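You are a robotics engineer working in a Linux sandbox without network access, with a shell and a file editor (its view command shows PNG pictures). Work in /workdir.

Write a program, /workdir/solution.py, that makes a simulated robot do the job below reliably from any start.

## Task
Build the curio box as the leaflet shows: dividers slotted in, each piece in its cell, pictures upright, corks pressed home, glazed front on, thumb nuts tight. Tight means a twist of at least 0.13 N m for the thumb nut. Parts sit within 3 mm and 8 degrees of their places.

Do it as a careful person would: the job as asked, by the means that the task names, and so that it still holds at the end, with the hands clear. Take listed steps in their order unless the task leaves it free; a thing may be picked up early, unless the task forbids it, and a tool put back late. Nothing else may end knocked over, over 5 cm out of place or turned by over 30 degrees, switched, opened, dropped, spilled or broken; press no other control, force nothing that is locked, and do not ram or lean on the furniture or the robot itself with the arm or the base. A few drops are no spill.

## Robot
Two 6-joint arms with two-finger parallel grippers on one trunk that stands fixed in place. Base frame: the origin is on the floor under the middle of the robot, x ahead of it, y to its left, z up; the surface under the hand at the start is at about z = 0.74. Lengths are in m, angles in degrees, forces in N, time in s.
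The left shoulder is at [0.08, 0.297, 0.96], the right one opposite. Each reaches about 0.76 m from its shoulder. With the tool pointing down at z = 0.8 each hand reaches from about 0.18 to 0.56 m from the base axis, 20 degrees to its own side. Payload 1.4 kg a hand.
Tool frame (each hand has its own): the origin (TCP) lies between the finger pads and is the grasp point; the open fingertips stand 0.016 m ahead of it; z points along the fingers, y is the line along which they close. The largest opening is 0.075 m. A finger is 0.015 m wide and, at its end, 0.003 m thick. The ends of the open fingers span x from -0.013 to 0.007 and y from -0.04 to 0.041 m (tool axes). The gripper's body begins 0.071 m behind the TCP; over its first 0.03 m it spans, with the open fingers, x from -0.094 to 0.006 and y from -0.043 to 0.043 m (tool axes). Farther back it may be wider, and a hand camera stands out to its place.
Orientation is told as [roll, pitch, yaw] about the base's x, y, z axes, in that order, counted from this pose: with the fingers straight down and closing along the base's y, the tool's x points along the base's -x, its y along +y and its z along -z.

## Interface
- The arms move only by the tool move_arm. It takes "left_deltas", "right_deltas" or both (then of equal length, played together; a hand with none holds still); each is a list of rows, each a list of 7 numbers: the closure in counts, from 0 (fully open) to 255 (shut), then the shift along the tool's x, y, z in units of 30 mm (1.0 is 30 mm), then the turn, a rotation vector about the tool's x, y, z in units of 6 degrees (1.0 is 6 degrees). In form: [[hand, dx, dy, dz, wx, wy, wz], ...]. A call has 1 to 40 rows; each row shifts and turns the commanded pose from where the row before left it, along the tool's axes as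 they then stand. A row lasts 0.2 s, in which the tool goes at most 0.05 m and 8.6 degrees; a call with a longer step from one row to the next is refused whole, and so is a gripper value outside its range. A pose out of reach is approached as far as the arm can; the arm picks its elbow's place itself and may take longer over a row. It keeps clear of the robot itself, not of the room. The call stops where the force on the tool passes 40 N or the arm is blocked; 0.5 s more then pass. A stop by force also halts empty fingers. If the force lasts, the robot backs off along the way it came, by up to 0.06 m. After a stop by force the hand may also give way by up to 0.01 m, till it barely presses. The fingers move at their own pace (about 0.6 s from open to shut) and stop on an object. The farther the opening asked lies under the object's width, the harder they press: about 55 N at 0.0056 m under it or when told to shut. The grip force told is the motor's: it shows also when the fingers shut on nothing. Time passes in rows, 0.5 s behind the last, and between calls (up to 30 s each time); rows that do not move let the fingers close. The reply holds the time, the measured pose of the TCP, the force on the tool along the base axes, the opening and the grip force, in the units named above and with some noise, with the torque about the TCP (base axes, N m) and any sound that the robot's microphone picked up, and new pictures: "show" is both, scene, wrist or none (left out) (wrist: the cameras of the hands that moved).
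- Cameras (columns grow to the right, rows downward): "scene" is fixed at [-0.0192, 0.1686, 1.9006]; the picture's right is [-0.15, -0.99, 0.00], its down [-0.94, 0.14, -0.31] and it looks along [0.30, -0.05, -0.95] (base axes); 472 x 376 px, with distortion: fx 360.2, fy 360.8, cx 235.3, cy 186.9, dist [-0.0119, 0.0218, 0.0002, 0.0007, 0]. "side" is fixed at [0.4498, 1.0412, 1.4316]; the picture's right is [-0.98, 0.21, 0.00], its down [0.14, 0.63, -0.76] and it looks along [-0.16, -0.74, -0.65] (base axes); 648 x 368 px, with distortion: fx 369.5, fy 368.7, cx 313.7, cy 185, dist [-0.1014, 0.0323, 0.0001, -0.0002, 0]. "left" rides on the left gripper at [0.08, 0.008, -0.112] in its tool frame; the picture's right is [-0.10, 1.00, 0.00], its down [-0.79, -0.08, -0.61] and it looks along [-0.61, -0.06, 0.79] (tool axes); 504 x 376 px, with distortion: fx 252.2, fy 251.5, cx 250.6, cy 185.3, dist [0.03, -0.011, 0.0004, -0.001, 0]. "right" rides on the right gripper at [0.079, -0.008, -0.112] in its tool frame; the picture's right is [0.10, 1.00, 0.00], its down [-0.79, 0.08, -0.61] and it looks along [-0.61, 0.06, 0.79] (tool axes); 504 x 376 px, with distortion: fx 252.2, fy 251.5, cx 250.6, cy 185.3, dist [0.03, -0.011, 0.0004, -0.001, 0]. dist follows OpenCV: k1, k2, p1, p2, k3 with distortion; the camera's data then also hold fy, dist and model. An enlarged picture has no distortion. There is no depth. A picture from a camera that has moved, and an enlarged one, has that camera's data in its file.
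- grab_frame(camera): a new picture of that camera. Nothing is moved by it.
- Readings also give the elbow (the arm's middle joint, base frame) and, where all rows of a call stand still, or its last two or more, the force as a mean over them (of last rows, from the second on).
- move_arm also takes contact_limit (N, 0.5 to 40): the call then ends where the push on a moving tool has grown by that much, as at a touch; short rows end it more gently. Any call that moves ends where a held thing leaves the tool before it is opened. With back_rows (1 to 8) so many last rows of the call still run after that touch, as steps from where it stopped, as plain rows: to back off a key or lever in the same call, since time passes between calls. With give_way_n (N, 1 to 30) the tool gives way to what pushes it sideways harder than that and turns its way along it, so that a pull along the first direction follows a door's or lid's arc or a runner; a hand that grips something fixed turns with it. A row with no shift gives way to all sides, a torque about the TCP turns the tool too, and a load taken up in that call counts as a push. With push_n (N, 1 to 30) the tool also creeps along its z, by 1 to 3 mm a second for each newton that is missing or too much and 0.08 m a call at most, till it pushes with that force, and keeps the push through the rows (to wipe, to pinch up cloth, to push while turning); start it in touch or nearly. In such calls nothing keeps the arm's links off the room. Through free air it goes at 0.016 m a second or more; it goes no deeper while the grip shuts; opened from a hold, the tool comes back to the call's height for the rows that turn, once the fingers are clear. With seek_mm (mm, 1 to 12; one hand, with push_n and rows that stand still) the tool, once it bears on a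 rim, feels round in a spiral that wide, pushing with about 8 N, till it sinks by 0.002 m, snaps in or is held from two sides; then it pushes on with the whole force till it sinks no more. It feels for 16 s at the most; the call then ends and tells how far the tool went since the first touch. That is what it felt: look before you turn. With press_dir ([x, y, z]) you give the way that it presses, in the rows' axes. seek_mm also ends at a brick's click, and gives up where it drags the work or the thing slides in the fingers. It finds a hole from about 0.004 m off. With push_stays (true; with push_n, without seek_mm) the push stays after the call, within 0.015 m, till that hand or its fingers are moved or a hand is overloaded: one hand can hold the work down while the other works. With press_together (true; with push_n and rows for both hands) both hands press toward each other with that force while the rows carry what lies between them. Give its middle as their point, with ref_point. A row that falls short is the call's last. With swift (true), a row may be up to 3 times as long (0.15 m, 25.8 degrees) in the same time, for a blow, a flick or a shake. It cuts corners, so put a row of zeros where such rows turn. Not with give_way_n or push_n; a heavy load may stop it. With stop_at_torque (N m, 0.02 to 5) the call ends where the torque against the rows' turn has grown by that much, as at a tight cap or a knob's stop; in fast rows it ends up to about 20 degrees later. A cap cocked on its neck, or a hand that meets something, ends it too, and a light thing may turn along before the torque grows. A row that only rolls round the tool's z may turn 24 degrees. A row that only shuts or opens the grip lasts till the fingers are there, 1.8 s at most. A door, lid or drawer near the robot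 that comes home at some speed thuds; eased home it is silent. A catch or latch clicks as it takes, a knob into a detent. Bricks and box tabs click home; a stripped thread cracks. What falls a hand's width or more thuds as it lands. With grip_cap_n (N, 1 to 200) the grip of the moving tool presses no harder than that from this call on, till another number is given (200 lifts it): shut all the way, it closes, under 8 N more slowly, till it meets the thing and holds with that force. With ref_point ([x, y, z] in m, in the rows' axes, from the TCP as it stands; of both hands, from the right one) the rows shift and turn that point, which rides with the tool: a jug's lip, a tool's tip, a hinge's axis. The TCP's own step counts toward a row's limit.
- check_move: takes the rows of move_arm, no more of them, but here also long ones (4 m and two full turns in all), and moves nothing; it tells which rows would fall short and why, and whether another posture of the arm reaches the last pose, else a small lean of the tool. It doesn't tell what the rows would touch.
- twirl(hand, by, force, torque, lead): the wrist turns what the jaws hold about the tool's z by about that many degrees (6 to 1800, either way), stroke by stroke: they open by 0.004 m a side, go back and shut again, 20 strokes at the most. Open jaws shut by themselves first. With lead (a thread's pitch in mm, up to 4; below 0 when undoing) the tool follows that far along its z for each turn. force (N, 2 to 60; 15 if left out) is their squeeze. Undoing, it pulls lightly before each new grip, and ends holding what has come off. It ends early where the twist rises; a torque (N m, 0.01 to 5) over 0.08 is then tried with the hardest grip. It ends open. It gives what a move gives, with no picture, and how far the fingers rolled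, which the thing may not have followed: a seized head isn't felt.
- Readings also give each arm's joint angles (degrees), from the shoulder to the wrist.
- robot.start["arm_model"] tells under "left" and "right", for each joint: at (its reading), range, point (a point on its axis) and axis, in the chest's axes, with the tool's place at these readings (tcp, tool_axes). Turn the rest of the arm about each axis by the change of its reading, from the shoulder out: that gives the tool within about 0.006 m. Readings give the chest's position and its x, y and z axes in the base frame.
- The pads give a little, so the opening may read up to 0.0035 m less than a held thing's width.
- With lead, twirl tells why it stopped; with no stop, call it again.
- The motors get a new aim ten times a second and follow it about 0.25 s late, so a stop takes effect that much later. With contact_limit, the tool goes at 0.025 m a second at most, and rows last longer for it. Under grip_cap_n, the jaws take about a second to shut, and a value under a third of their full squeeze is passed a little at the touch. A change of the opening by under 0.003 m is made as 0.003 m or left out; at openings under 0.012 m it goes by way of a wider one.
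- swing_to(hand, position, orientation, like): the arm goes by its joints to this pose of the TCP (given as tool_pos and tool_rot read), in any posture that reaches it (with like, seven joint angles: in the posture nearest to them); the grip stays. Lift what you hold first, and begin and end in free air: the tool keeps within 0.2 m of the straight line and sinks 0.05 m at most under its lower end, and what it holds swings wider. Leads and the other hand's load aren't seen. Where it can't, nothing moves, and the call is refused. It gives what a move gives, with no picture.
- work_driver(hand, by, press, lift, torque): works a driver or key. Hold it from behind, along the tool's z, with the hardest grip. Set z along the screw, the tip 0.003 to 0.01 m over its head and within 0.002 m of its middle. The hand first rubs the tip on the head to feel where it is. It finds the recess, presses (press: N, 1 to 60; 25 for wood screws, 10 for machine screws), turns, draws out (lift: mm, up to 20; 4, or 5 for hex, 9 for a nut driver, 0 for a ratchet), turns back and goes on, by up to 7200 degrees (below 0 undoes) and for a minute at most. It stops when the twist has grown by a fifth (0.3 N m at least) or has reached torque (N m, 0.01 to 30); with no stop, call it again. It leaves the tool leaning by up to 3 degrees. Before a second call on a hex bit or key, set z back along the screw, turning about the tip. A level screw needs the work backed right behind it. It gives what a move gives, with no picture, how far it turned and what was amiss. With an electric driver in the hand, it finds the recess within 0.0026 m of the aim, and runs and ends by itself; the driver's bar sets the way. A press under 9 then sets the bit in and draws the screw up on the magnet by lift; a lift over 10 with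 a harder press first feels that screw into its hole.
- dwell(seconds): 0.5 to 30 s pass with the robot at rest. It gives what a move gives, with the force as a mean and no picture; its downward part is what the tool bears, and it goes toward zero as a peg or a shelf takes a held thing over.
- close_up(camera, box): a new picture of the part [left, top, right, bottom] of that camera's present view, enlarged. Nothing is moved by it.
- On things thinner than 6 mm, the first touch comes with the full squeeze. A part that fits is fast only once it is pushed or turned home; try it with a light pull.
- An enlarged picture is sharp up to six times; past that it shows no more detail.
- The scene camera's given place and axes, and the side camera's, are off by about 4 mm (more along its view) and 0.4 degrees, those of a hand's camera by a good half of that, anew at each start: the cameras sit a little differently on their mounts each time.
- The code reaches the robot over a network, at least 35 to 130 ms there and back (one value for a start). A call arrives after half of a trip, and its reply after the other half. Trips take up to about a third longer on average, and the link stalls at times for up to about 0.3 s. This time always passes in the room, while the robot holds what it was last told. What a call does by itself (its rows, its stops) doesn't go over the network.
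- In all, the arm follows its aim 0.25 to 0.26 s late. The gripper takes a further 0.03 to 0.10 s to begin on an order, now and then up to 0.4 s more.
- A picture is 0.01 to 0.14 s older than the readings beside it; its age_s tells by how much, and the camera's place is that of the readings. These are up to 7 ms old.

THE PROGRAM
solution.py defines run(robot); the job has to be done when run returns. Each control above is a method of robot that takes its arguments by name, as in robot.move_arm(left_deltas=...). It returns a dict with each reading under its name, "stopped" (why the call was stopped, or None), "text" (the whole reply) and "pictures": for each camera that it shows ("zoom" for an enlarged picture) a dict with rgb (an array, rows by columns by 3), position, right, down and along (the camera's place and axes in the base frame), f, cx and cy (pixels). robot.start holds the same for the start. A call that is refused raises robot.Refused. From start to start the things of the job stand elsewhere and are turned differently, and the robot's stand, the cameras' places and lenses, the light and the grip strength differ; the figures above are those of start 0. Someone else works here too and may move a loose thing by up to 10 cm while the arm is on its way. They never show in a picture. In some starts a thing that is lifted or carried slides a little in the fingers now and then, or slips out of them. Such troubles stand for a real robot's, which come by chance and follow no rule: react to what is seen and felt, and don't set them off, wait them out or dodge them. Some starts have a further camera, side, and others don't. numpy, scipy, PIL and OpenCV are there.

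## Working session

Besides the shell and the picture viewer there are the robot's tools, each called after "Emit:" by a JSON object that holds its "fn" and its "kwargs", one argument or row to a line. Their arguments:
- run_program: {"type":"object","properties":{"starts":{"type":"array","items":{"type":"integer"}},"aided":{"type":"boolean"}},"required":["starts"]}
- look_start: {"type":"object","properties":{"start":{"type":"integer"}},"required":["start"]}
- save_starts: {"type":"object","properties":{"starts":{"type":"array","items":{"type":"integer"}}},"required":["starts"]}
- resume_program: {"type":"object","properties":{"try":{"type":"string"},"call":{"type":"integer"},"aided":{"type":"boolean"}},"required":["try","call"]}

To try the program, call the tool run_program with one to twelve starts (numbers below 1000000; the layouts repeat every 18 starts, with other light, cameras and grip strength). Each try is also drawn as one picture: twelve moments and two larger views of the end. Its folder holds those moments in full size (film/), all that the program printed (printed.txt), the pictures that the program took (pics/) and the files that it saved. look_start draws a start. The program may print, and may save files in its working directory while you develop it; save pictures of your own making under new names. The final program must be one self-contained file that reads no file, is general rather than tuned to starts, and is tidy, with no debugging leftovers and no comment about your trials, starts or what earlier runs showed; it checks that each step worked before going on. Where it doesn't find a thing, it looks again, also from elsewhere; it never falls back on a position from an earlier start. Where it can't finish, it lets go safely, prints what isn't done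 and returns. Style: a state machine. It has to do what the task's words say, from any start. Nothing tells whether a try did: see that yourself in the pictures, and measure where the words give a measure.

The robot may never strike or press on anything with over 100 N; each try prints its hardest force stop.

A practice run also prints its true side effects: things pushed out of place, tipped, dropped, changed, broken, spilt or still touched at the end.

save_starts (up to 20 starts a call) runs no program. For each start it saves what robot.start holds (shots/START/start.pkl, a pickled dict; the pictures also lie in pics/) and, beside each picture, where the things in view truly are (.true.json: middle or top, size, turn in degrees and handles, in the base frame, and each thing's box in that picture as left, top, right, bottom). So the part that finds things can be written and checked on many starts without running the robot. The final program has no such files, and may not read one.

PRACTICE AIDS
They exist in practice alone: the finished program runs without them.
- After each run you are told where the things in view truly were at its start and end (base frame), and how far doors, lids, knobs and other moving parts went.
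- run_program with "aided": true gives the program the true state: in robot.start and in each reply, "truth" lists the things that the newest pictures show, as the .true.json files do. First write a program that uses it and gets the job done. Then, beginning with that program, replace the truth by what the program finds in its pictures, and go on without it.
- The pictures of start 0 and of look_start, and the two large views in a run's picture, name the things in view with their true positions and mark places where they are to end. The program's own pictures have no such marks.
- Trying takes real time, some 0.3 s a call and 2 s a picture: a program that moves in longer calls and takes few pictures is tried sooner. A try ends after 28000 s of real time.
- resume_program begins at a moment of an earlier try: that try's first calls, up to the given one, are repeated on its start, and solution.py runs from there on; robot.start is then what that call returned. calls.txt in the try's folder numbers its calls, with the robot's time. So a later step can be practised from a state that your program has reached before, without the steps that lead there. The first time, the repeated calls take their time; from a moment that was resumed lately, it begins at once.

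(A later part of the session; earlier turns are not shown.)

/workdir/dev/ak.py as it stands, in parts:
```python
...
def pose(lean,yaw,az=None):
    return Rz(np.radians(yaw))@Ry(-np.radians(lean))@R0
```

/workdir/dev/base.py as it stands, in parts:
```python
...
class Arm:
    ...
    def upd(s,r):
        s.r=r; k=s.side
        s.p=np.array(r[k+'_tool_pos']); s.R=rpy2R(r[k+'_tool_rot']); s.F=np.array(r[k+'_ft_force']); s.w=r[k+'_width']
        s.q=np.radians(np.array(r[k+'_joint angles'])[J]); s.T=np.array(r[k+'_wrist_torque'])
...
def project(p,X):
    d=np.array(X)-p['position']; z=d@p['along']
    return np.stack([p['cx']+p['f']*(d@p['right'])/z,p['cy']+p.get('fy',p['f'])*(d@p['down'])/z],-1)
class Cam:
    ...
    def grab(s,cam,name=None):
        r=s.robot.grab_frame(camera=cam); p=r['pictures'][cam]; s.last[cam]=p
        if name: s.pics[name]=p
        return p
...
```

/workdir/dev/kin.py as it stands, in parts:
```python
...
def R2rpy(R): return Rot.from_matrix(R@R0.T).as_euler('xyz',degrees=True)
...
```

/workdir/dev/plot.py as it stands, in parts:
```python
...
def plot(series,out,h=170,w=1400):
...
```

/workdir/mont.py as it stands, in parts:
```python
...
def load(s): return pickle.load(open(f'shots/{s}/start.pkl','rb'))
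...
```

View /workdir/v/s0.png

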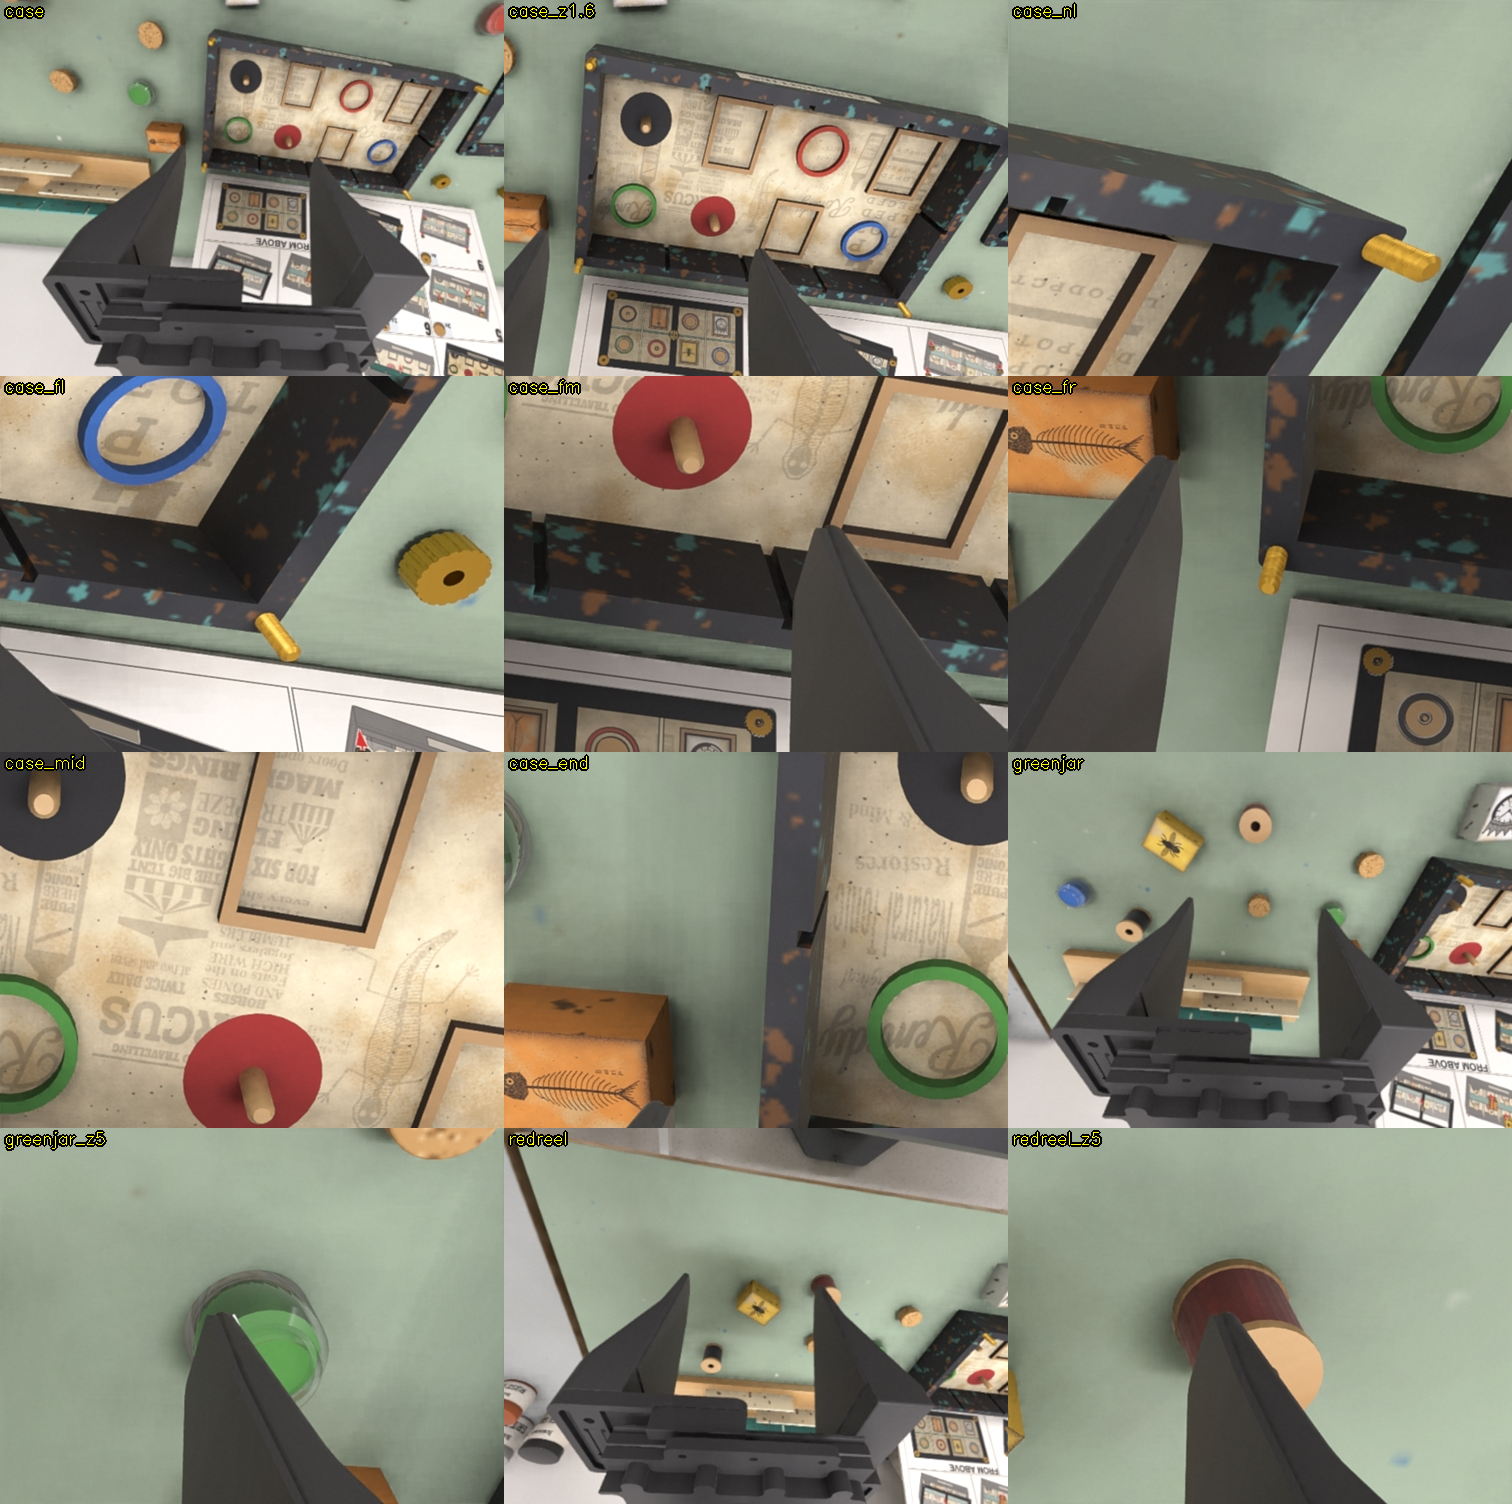

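View /workdir/v/s1.png

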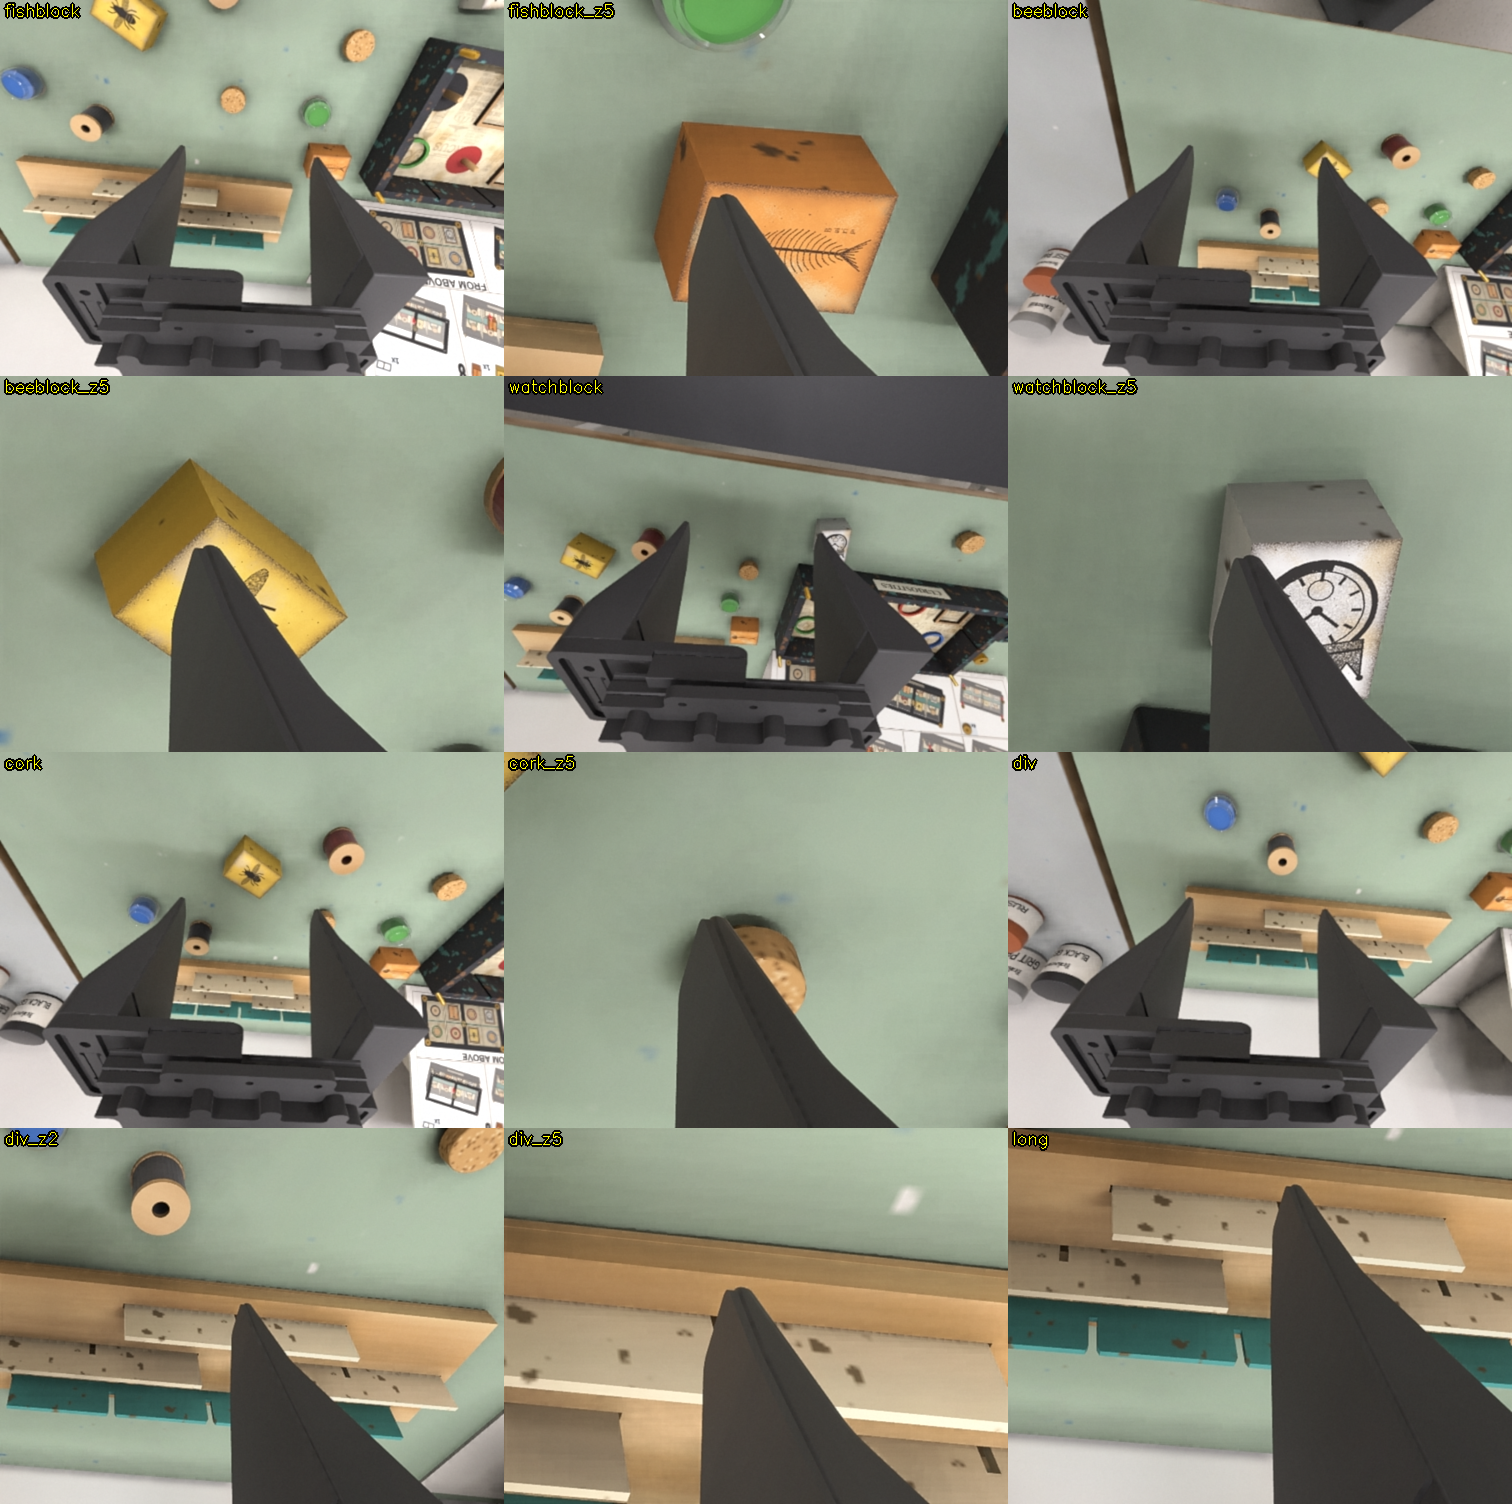

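View /workdir/v/s2.png

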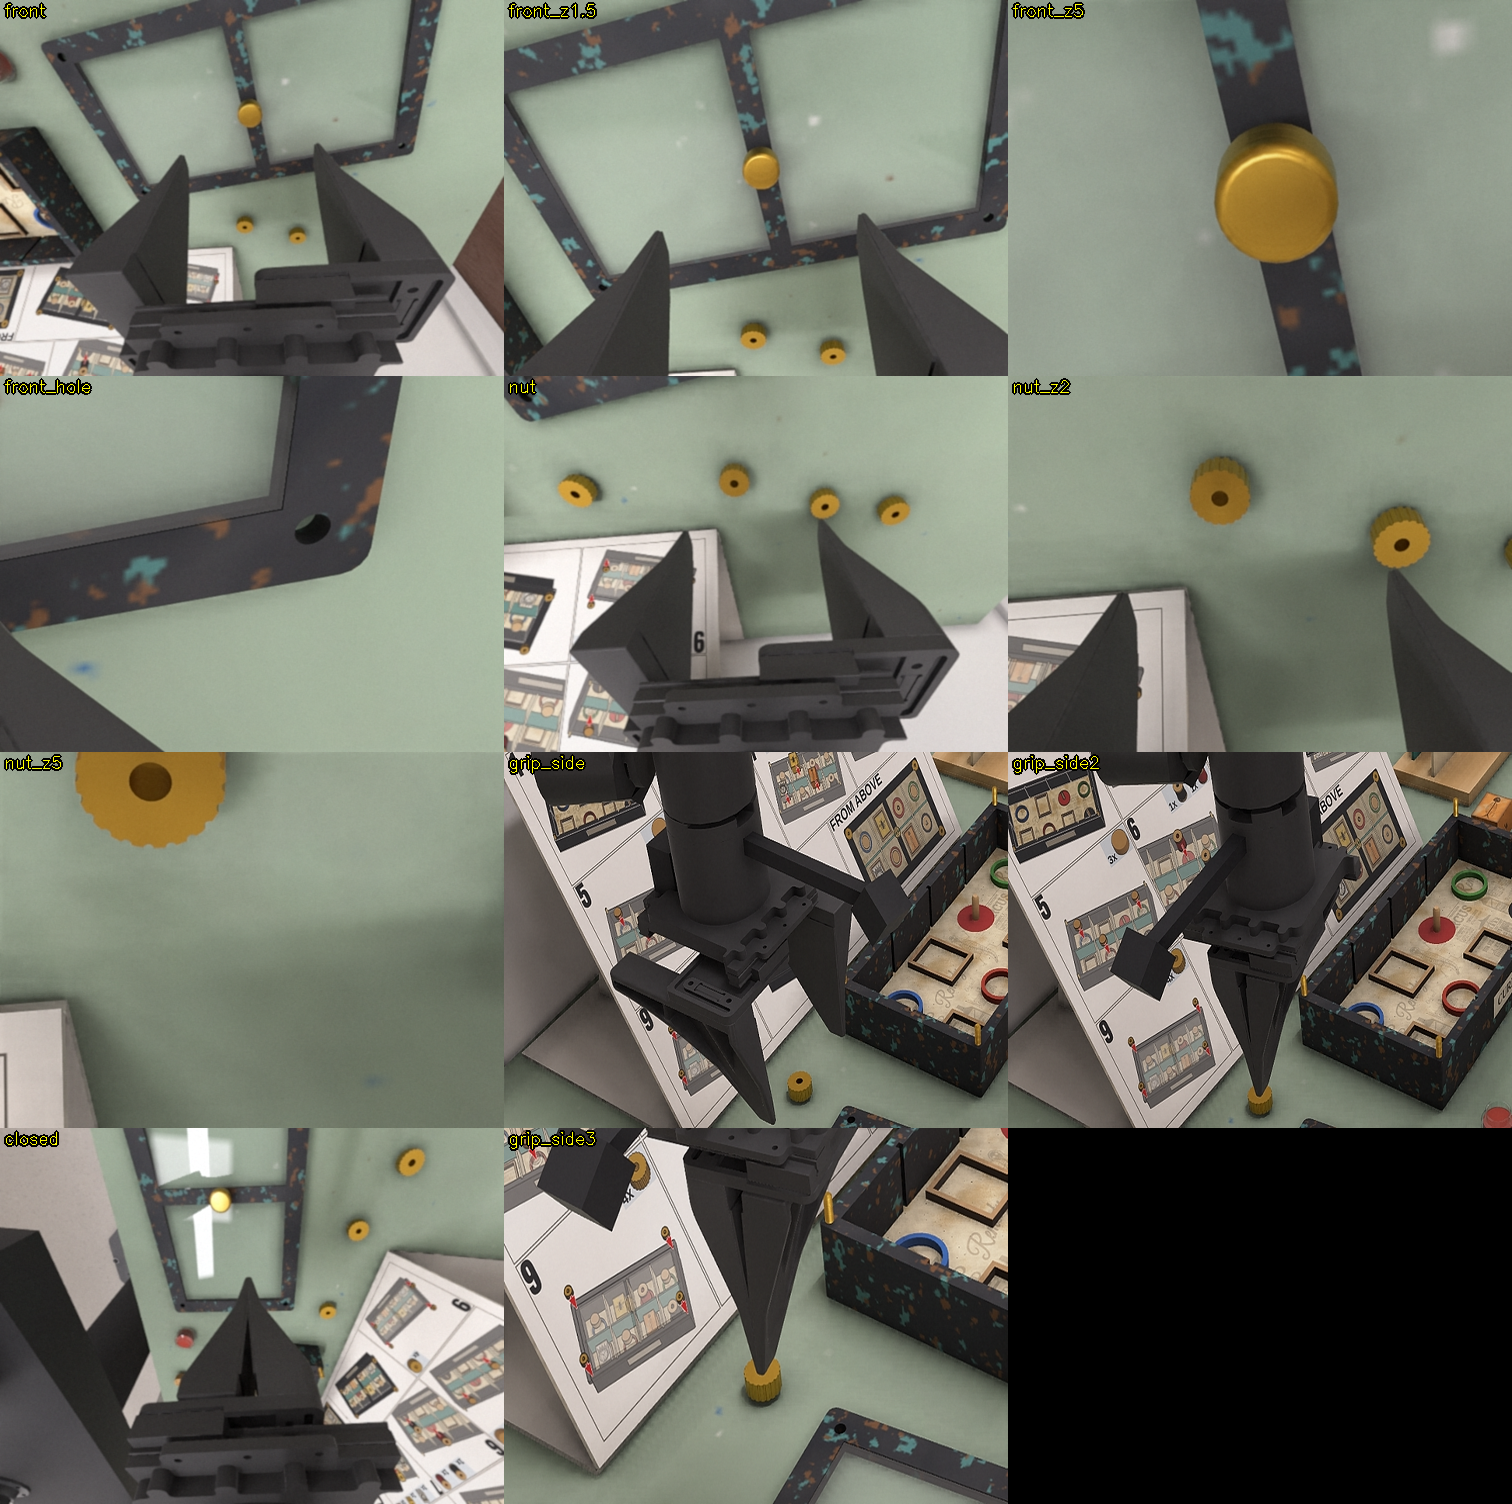

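```bash
cd /workdir; cat dev/t5.py; cat dev/t6.py | head -60; python3 -c "
import json
t=json.load(open('shots/0/pics/000_scene.true.json')) if False else None
"; ls shots/0 shots/0/pics
```

```text
import sys; sys.path.insert(0,'/workdir/dev')
from casem import *
import pickle,time
G=dict(G0); G.update(zf=5.2,zt=41,ro=18,ri=14.6,rh=4.8,fx=19.1,fy=24.1,gx=15.6,gy=20.6,fh=4.8,dr=17.7,pr=3.45,ph=21.3,sh=55)
S=case(G); out=[]
for st in (9,4,10):
    T,data=pickle.load(open(f'/workdir/runs/005_start{st}/data.pkl','rb'))
    c=T['black curio case']; Tc=flat(*c['centre'][:2],np.radians(c['yaw']))
    for i,d in enumerate(data):
        full=Pic(d['full']); h=finger_mask(d['side']); best=None
        for a in (0,-3,3,-6,6):
            T1,I=fit([full],frame(Rz(np.radians(a)))@inv(full.T)@Tc,S,lambda T:[(T,TABLE)],h,reach=56)
            if best is None or I['score']>best[1]['score']: best=T1,I
            if I['score']>.8: break
        T1,I=fit([full]+[Pic(z) for z in d['zs']],best[0],S,lambda T:[(T,TABLE)],h,rounds=(4,3,2))
        if I['score']<.75: print('bad',st,i,I['score']); continue
        out.append(dict(T=T1,st=st,i=i,side=d['side'],r=d['r'],cam=full.T,Tc=Tc,cp=d['cp'],cR=d['cR']))
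pickle.dump(out,open('/workdir/dev/kin_obs.pkl','wb'))
import sys; sys.path.insert(0,'/workdir/dev')
from vis import *; import ak, pickle
from ak import *
from kin import rpy2R
from scipy.optimize import least_squares
np.set_printoptions(precision=2,suppress=True,linewidth=200)
O=pickle.load(open('/workdir/dev/kin_obs.pkl','rb'))
def chain(side,q):
    R=Rz(q[0]); p=np.array([.06,Y0[side],.96]); A=[R[:,2]];P=[p]; p=p+R@[.02,0,0]; A.append(R[:,1]);P.append(p)
    R=R@Ry(q[1]); p=p+R@[0,0,L1]; A.append(R[:,1]);P.append(p)
    R=R@Ry(q[2]-np.pi/2); p=p+R@[.245,0,.06]; A.append(R[:,1]);P.append(p)
    R=R@Ry(q[3]); p=p+R@[L3,0,0]; A.append(-R[:,2]);P.append(p)
    R=R@Rz(-q[4]); A.append(R[:,0]);P.append(p); R=R@Rx(q[5])@TOOL
    return np.array(A),np.array(P),p+R@[TX,0,TZ],R
def torque(side,q):
    A,P,p,R=chain(side,q)
    M=[(1,1.47,(P[1]+P[2])/2),(2,.98,(P[2]*.5+P[3]*.5)),(3,.47,(P[3]+P[4])/2),(4,.4,P[4]),(5,.65,P[4]+R[:,2]*.075)]
    return np.array([sum(A[j]@np.cross(c-P[j],[0,0,-9.81*m]) for k,m,c in M if k>=j) for j in range(6)])
for st in (9,4,10):
  for side in ('left','right'):
    o=[v for v in O if v['st']==st and v['side']==side]
    for v in o:
        p=np.array(v['r'][side+'_tool_pos']);R=rpy2R(v['r'][side+'_tool_rot']); v['X']=inv(frame(R,p))@v['cam']
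    X=frame(Rot.from_matrix([v['X'][:3,:3] for v in o]).mean().as_matrix(),np.mean([v['X'][:3,3] for v in o],0))
    for v in o:
        t=v['cam']@inv(X); v['q']=ik(side,t[:3,3],t[:3,:3]); v['tau']=torque(side,v['q']); v['qc']=ik(side,v['cp'],v['cR'])
    def res(x,mode,ret=False):
        out=[]; Tc=o[0]['Tc']@flat(*x[12:15],x[15]); Xc=X@frame(rv(x[9:12]),x[6:9])
        for v in o:
            q=v['q']+x[:6]
            if mode>=1: q=q+x[16:22]*v['tau']
            if mode>=2: q=q+x[22:28]*np.tanh((v['qc']-v['q'])/.001)
            p,R=fk(side,q); C=frame(R,p)@Xc; Ct=Tc@inv(v['T']); 
            tcp=Ct@inv(Xc)
            out.append(np.r_[(tcp[:3,3]-p)*1e3,np.degrees(logR(Ct[:3,:3]@C[:3,:3].T))])
        out=np.array(out)
        if ret: return out
        return np.r_[(out/[.3,.3,.3,.07,.07,.07]).ravel(),x[:6]/.05,x[6:9]/.003,x[9:12]/.005,x[12:14]/.0004,x[14]/.005,x[15]/.0005,x[16:22]/.02,x[22:28]/.005]
    for mode in (0,1,2):
        s=least_squares(res,np.zeros(28),args=(mode,),x_scale=.001); x=s.x; r=res(x,mode,True)
        print(st,side,mode,'rms',r.std(0),'off',np.degrees(x[:6]),'cam',x[6:9]*1e3,np.degrees(x[9:12]),'comp',np.degrees(x[16:22]),'bl',np.degrees(x[22:28]))
print(X, np.array([v['tau'] for v in o]))
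shots/0:
pics
start.pkl

shots/0/pics:
000_left.json
000_left.png
000_left.true.json
000_right.json
000_right.png
000_right.true.json
000_scene.json
000_scene.png
000_scene.true.json
000_side.json
000_side.png
000_side.true.json
```

```bash
cd /workdir; cat dev/plot.py; cat dev/t8.py; cat runs/006_start9/swing.txt; cat dev/ak.py
```

```text
import numpy as np,cv2
def plot(series,out,h=170,w=1400):
    ims=[]
    for name,ys in series:
        im=np.full((h,w,3),255,np.uint8); ys=[np.asarray(y,float) for y in ys]; lo=min(np.nanmin(y) for y in ys); hi=max(np.nanmax(y) for y in ys)+1e-9
        if lo<0<hi: y0=int(h-10-(0-lo)/(hi-lo)*(h-20)); cv2.line(im,(0,y0),(w,y0),(200,200,200))
        for y,c in zip(ys,[(255,0,0),(0,0,255),(0,150,0),(0,0,0)]):
            P=np.c_[60+np.arange(len(y))*(w-70)/max(1,len(y)-1),h-10-(y-lo)/(hi-lo)*(h-20)].astype(np.int32); cv2.polylines(im,[P],False,c,1,cv2.LINE_AA)
            for p in P: cv2.circle(im,tuple(int(v) for v in p),2,c,-1)
        cv2.putText(im,f'{hi:.2f}',(0,14),0,.45,(0,0,0)); cv2.putText(im,f'{lo:.2f}',(0,h-4),0,.45,(0,0,0)); cv2.putText(im,name,(0,h//2),0,.5,(0,0,0)); im[-1]=0; ims.append(im)
    cv2.imwrite(out,np.vstack(ims))
import pickle,numpy as np
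for s in range(3):
    d=pickle.load(open(f'/workdir/shots/{s}/start.pkl','rb'))
    print(d['pictures']['left']['dist'],d['pictures']['left']['cx'],d['pictures']['right']['cy'],d['pictures']['right']['fy'])
time: 1.0
left_tool_pos: [0.2914, 0.4212, 0.994]
left_tool_rot: [0.7, -0.4, 0.3]
left_ft_force: [0.4, 0.9, 0.7]
left_wrist_torque: [0.0, -0.02, 0.02]
left_width: 0.075
left_finger_force: 0.1
left_joint angles: [-23.5, 5.7, 0.0, 95.3, 78.3, 90.5, -23.3]
left_elbow: [0.102, 0.318, 1.223]
right_tool_pos: [0.4487, -0.1482, 0.8795]
right_tool_rot: [0.0, -15.0, 0.5]
right_ft_force: [-4.6, -2.4, -1.1]
right_wrist_torque: [0.06, 0.06, 0.03]
right_width: 0.075
right_finger_force: 0.2
right_joint angles: [21.4, 30.7, 0.0, 87.8, 47.5, 95.3, 20.2]
right_elbow: [0.2041, -0.244, 1.187]
chest position: [0.0, -0.0002, 0.9599]
chest axes: [[1.0, 0.0, 0.0], [0.0, 1.0, 0.0], [0.0, 0.0, 1.0]]import numpy as np
from scipy.spatial.transform import Rotation as Rot
def rv(v): return Rot.from_rotvec(v).as_matrix()
def logR(R): return Rot.from_matrix(R).as_rotvec()
def Rx(a): c,s=np.cos(a),np.sin(a); return np.array([[1,0,0],[0,c,-s],[0,s,c]])
def Ry(a): c,s=np.cos(a),np.sin(a); return np.array([[c,0,s],[0,1,0],[-s,0,c]])
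def Rz(a): c,s=np.cos(a),np.sin(a); return np.array([[c,-s,0],[s,c,0],[0,0,1]])
R0=np.diag([-1.,1,-1])
Y0={'left':.3,'right':-.3}
L1=.264; L2=np.hypot(.245,.06); A2=np.arctan2(.06,.245); L3=.074; TZ=.1663; TX=.044
TOOL=np.array([[0,0,1],[0,1,0],[-1,0,0.]])
def fk(side,q):
    # q: azimuth, shoulder, elbow(90 ref), wrist pitch, wrist yaw (0 ref), roll
    R=Rz(q[0]); p=np.array([.06,Y0[side],.96])+R@[.02,0,0]
    R=R@Ry(q[1]); p=p+R@[0,0,L1]
    R=R@Ry(q[2]-np.pi/2); p=p+R@[.245,0,.06]
    R=R@Ry(q[3]); p=p+R@[L3,0,0]
    R=R@Rz(-q[4])@Rx(q[5])@TOOL
    return p+R@[TX,0,TZ],R
LO=np.radians([-148,-88,2,-88,-88,-118]); HI=np.radians([148,118,175,88,88,118])
def ik(side,p,R):
    W=p-R@[TX,0,TZ]-np.array([.06,Y0[side],.96])
    q0=np.arctan2(W[1],W[0]); M=Rz(-q0)@R@TOOL.T; z=M[:,0]
    q4=-np.arcsin(np.clip(z[1],-1,1)); pitch=np.arctan2(-z[2],z[0])
    N=(Ry(pitch)@Rz(-q4)).T@M; q5=np.arctan2(N[2,1],N[1,1])
    x=np.hypot(W[0],W[1])-.02-L3*np.cos(pitch); h=W[2]+L3*np.sin(pitch); d=np.hypot(x,h)
    if d>=L1+L2: return None
    q1=np.pi/2-np.arctan2(h,x)-np.arccos((L1*L1+d*d-L2*L2)/(2*L1*d))
    q2=np.pi-np.arccos((L1*L1+L2*L2-d*d)/(2*L1*L2))+A2
    return np.array([q0,q1,q2,pitch-q1-q2+np.pi/2,q4,q5])
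def ok(q,m=3): return q is not None and (q>LO+np.radians(m)).all() and (q<HI-np.radians(m)).all() and q[2]>np.radians(28)
def qread(side,r):
    q=np.radians(np.array(r[side+'_joint angles'])[[0,1,3,4,5,6]]); q[4]-=np.pi/2
    return q*([-1,1,1,1,-1,-1] if side=='left' else 1)
def pose(lean,yaw,az=None):
    return Rz(np.radians(yaw))@Ry(-np.radians(lean))@R0
```

```bash
cd /workdir; cat > dev/t9.py <<'E'
import sys; sys.path.insert(0,'/workdir/dev')
import pickle,ak,numpy as np
from plot import plot
out=pickle.load(open('/workdir/runs/006_start9/out.pkl','rb'))
def camT(c):
    T=np.eye(4); T[:3,:3]=np.array([c['right'],c['down'],c['along']]).T; T[:3,3]=c['position']; return T
def fr(R,p):
    T=np.eye(4); T[:3,:3]=R; T[:3,3]=p; return T
Xs=[np.linalg.inv(fr(o[3],o[2]))@camT(o[1]) for o in out]
X=np.mean(Xs,0); u,_,v=np.linalg.svd(X[:3,:3]); X[:3,:3]=u@v
qc=np.array([o[0] for o in out]); 
qm=[];e=[]
for o in out:
    T=camT(o[1])@np.linalg.inv(X); u,_,v=np.linalg.svd(T[:3,:3]); qm.append(ak.ik('right',T[:3,3],u@v)); e.append(T[:3,3]-ak.fk('right',o[0])[0])
qm=np.array(qm); e=np.array(e)
plot([(f'q{j}',[np.degrees(qc[:,j]-qc[0,j]),np.degrees(qm[:,j]-qc[0,j])]) for j in range(6)]+[('err',list(e.T*1e3))],'/workdir/v/p.png',h=140)
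print(np.diff([o[6] for o in out])[:10])
E
python3 dev/t9.py
```

```text
[0.7 0.8 0.8 0.8 0.8 0.9 0.9 0.7 0.8 0.8]
```

View /workdir/v/p.png

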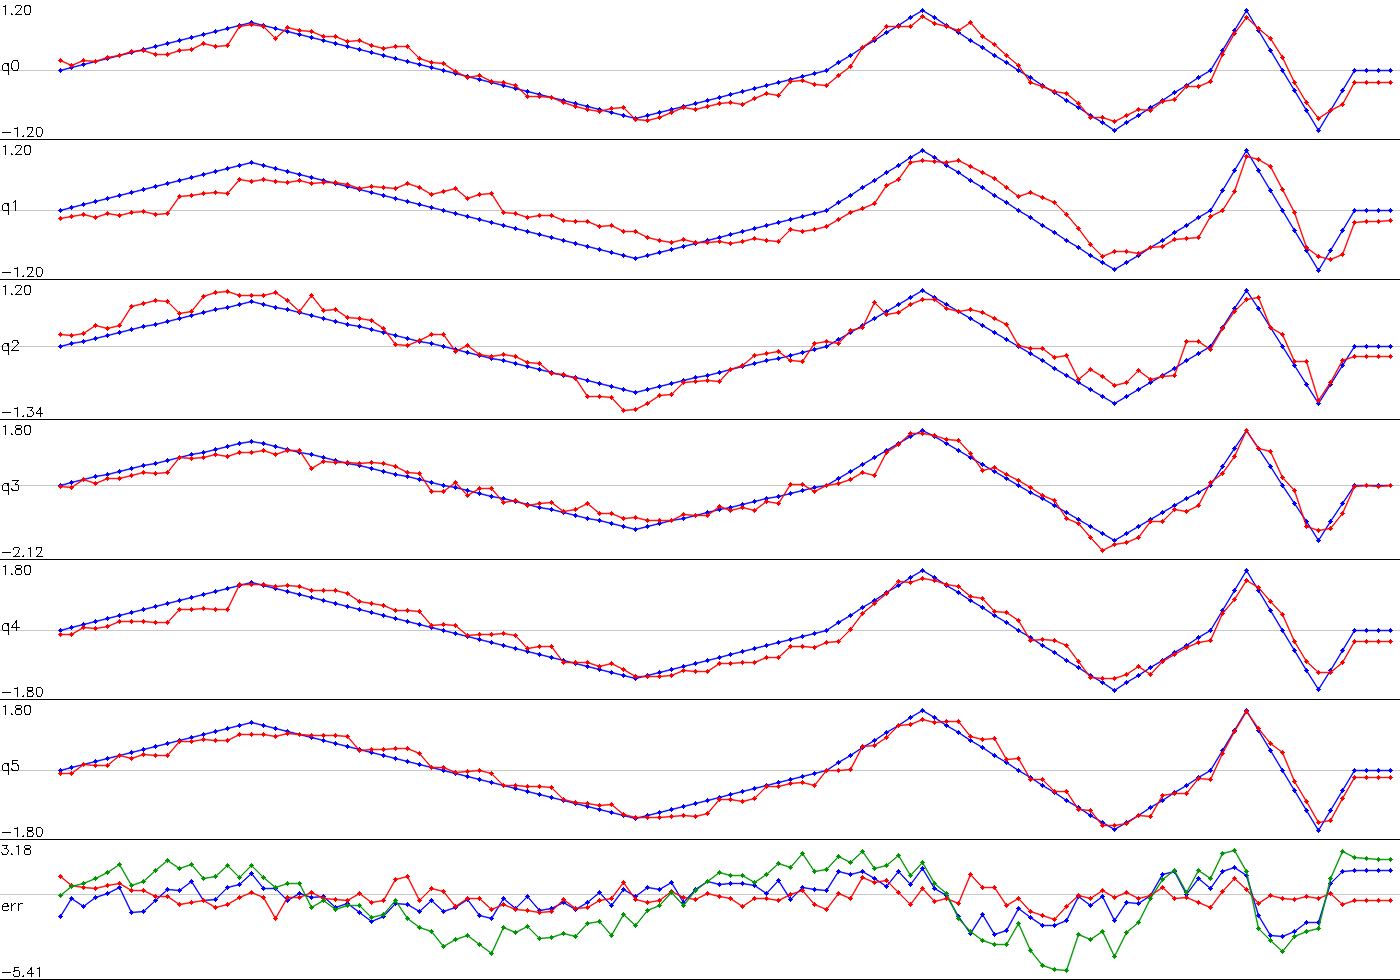

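```bash
cd /workdir; python3 -c "
import pickle
for s in range(18):
    d=pickle.load(open(f'shots/{s}/start.pkl','rb')); p=d['pictures']['scene']; print(s,[round(float(v),2) for v in p['position']],round(p['f']),p['rgb'].shape,'side' in d['pictures'],d['chest position'])
"
cat > solution.py <<'E'
import sys; sys.path.insert(0,'/workdir/dev')
from base import *
import ak
def swing(A,p,R):
    r=A.robot.swing_to(hand=A.side,position=list(p),orientation=list(R2rpy(R))); A.upd(r); A.cp=np.array(p,float); A.cR=R
def run(robot):
    log=[]; L=Arm(robot,'left',log); R=Arm(robot,'right',log); C=Cam(robot)
    swing(L,[.1,.55,1.0],ak.pose(0,80)); swing(R,[.1,-.55,1.0],ak.pose(0,-80))
    p=C.grab('scene','scene')
    X=np.array([[x,y,.74] for x in (.14,.84) for y in (-.56,.78)]); u=project(p,X); h,w=p['rgb'].shape[:2]
    lo=np.clip(u.min(0),0,[w,h]); hi=np.clip(u.max(0),0,[w,h])
    zoom=min(6,1.25/p['f']/.001); a=np.array([w,h])/zoom
    n=np.ceil((hi-lo-.15*a)/(.85*a)).astype(int)
    for i,x in enumerate(np.linspace(lo[0],hi[0]-a[0],n[0])):
        for j,y in enumerate(np.linspace(lo[1],hi[1]-a[1],n[1])):
            C.pics[f't{i}{j}']=robot.close_up(camera='scene',box=[int(x),int(y),int(x+a[0]),int(y+a[1])])['pictures']['zoom']
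    if 'side' in robot.start['pictures']: C.grab('side','side')
    pickle.dump((C.pics,robot.start.get('truth')),open('survey.pkl','wb'))
E
```

```text
0 [-0.02, 0.17, 1.9] 360 (376, 472, 3) True [0.0002, -0.0, 0.96]
1 [0.56, -0.17, 1.89] 382 (376, 472, 3) True [0.0001, 0.0, 0.96]
2 [0.02, 0.01, 1.48] 229 (376, 472, 3) True [0.0001, -0.0001, 0.96]
3 [0.59, 0.12, 1.9] 438 (376, 472, 3) True [-0.0001, 0.0001, 0.9601]
4 [0.54, -0.14, 1.95] 337 (376, 472, 3) True [-0.0, -0.0, 0.9601]
5 [0.66, 0.19, 1.91] 416 (376, 472, 3) True [0.0001, -0.0002, 0.9601]
6 [0.0, 0.18, 1.84] 416 (376, 472, 3) True [0.0002, 0.0002, 0.9599]
7 [0.11, -0.17, 1.87] 469 (376, 472, 3) True [-0.0002, -0.0, 0.9601]
8 [0.51, -0.09, 1.92] 330 (376, 472, 3) True [-0.0001, 0.0001, 0.9601]
9 [0.22, 0.19, 2.27] 493 (376, 472, 3) True [0.0, -0.0002, 0.9599]
10 [0.16, 0.44, 2.19] 444 (376, 472, 3) True [-0.0001, -0.0001, 0.9602]
11 [0.46, 0.09, 1.93] 438 (376, 472, 3) True [-0.0002, -0.0001, 0.9601]
12 [0.68, 0.28, 1.91] 348 (376, 472, 3) True [-0.0, 0.0001, 0.9599]
13 [0.24, 0.15, 2.24] 467 (376, 472, 3) True [0.0, -0.0001, 0.9602]
14 [0.54, -0.05, 1.93] 425 (376, 472, 3) True [0.0, 0.0, 0.9598]
15 [0.18, 0.01, 2.26] 493 (376, 472, 3) True [-0.0, -0.0, 0.9598]
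16 [0.64, 0.05, 1.93] 416 (376, 472, 3) True [-0.0, 0.0001, 0.96]
17 [0.52, -0.32, 2.28] 449 (376, 472, 3) True [-0.0, 0.0001, 0.9601]
```

```bash
cd /workdir; python3 - <<'E'
s=open('solution.py').read()
s+='''    C.pics={}
    cam=np.array(p['position'])
    for name,Rm,hand in (('yz_open',ak.pose(90,0),0),('xz_open',ak.Rx(np.pi/2)@ak.pose(90,0),0),('xz_shut',ak.Rx(np.pi/2)@ak.pose(90,0),255),('yz_shut',ak.pose(90,0),255),('yz_half',ak.pose(90,0),128)):
        P=np.array([cam[0]+.02,cam[1],1.33]); L.hand=hand
        swing(L,P,Rm); L.go(P,still=4); 
        for z,o in ((6,0.02),(2.5,0.09)):
            q=C.at('scene',L.p-L.R[:,2]*o+L.R[:,0]*-.02,z,f'{name}{z}'); q['tool']=(L.p.copy(),L.R.copy(),L.w)
        q=C.grab('left',name+'_w'); q['tool']=(L.p.copy(),L.R.copy(),L.w)
    pickle.dump(C.pics,open('pics.pkl','wb'))
'''
open('solution.py','w').write(s)
E
```

```text
(no output)
```

Emit:
{"fn": "run_program", "kwargs": {
  "starts": [5],
  "aided": true
}}

```text
start 5: the program crashed; ended at 5 s after 21 calls; force stops 0; side effects: none; picture: runs/007_start5/film.png
truly, at the start (base frame, m): black curio case middle [0.498, 0.091, 0.769], turned -90.0 degrees; long divider middle [0.642, -0.26, 0.762], turned -89.0 degrees; short divider middle [0.606, -0.181, 0.762], turned -89.0 degrees; short divider middle [0.609, -0.341, 0.762], turned -89.0 degrees; short divider middle [0.574, -0.261, 0.762], turned -89.0 degrees; red pigment jar middle [0.461, -0.345, 0.751], turned 47.0 degrees; blue pigment jar middle [0.362, 0.075, 0.751], turned 46.0 degrees; green pigment jar middle [0.751, -0.175, 0.751], turned -155.0 degrees; red cotton reel middle [0.39, -0.249, 0.755], turned 129.0 degrees; black cotton reel middle [0.362, -0.371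, 0.755], turned -178.0 degrees; fish picture block middle [0.359, -0.009, 0.753], turned 78.0 degrees; bee picture block middle [0.7, -0.367, 0.753], turned -109.0 degrees; watch picture block middle [0.467, -0.428, 0.753], turned -23.0 degrees; glazed front middle [0.431, 0.418, 0.753], turned -91.0 degrees; cork stopper middle [0.444, -0.096, 0.748], turned -72.0 degrees; cork stopper middle [0.384, -0.316, 0.748], turned -100.0 degrees
truly, at the end (base frame, m): black curio case middle [0.498, 0.091, 0.769], turned -90.0 degrees; long divider middle [0.642, -0.26, 0.762], turned -89.0 degrees; short divider middle [0.606, -0.181, 0.762], turned -89.0 degrees; short divider middle [0.609, -0.341, 0.762], turned -89.0 degrees; short divider middle [0.574, -0.261, 0.762], turned -89.0 degrees; red pigment jar middle [0.461, -0.345, 0.751], turned 47.0 degrees; blue pigment jar middle [0.362, 0.075, 0.751], turned 46.0 degrees; green pigment jar middle [0.751, -0.175, 0.751], turned -155.0 degrees; red cotton reel middle [0.39, -0.249, 0.755], turned 129.0 degrees; black cotton reel middle [0.362, -0.371, 0.755], turned -178.0 degrees; fish picture block middle [0.359, -0.009, 0.753], turned 78.0 degrees; bee picture block middle [0.7, -0.367, 0.753], turned -109.0 degrees; watch picture block middle [0.467, -0.428, 0.753], turned -23.0 degrees; glazed front middle [0.431, 0.418, 0.753], turned -91.0 degrees; cork stopper middle [0.444, -0.096, 0.748], turned -72.0 degrees; cork stopper middle [0.384, -0.316, 0.748], turned -100.0 degrees
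solution.py:23: UserWarning: Gimbal lock detected. Setting third angle to zero since it is not possible to uniquely determine all angles.
  swing(L,P,Rm); L.go(P,still=4);
Traceback (most recent call last):
  File "solution.py", line 23, in run
    swing(L,P,Rm); L.go(P,still=4);
    ~~~~~^^^^^^^^
  File "solution.py", line 5, in swing
    r=A.robot.swing_to(hand=A.side,position=list(p),orientation=list(R2rpy(R))); A.upd(r); A.cp=np.array(p,float); A.cR=R
Refused: it found no way there; nothing moved
```

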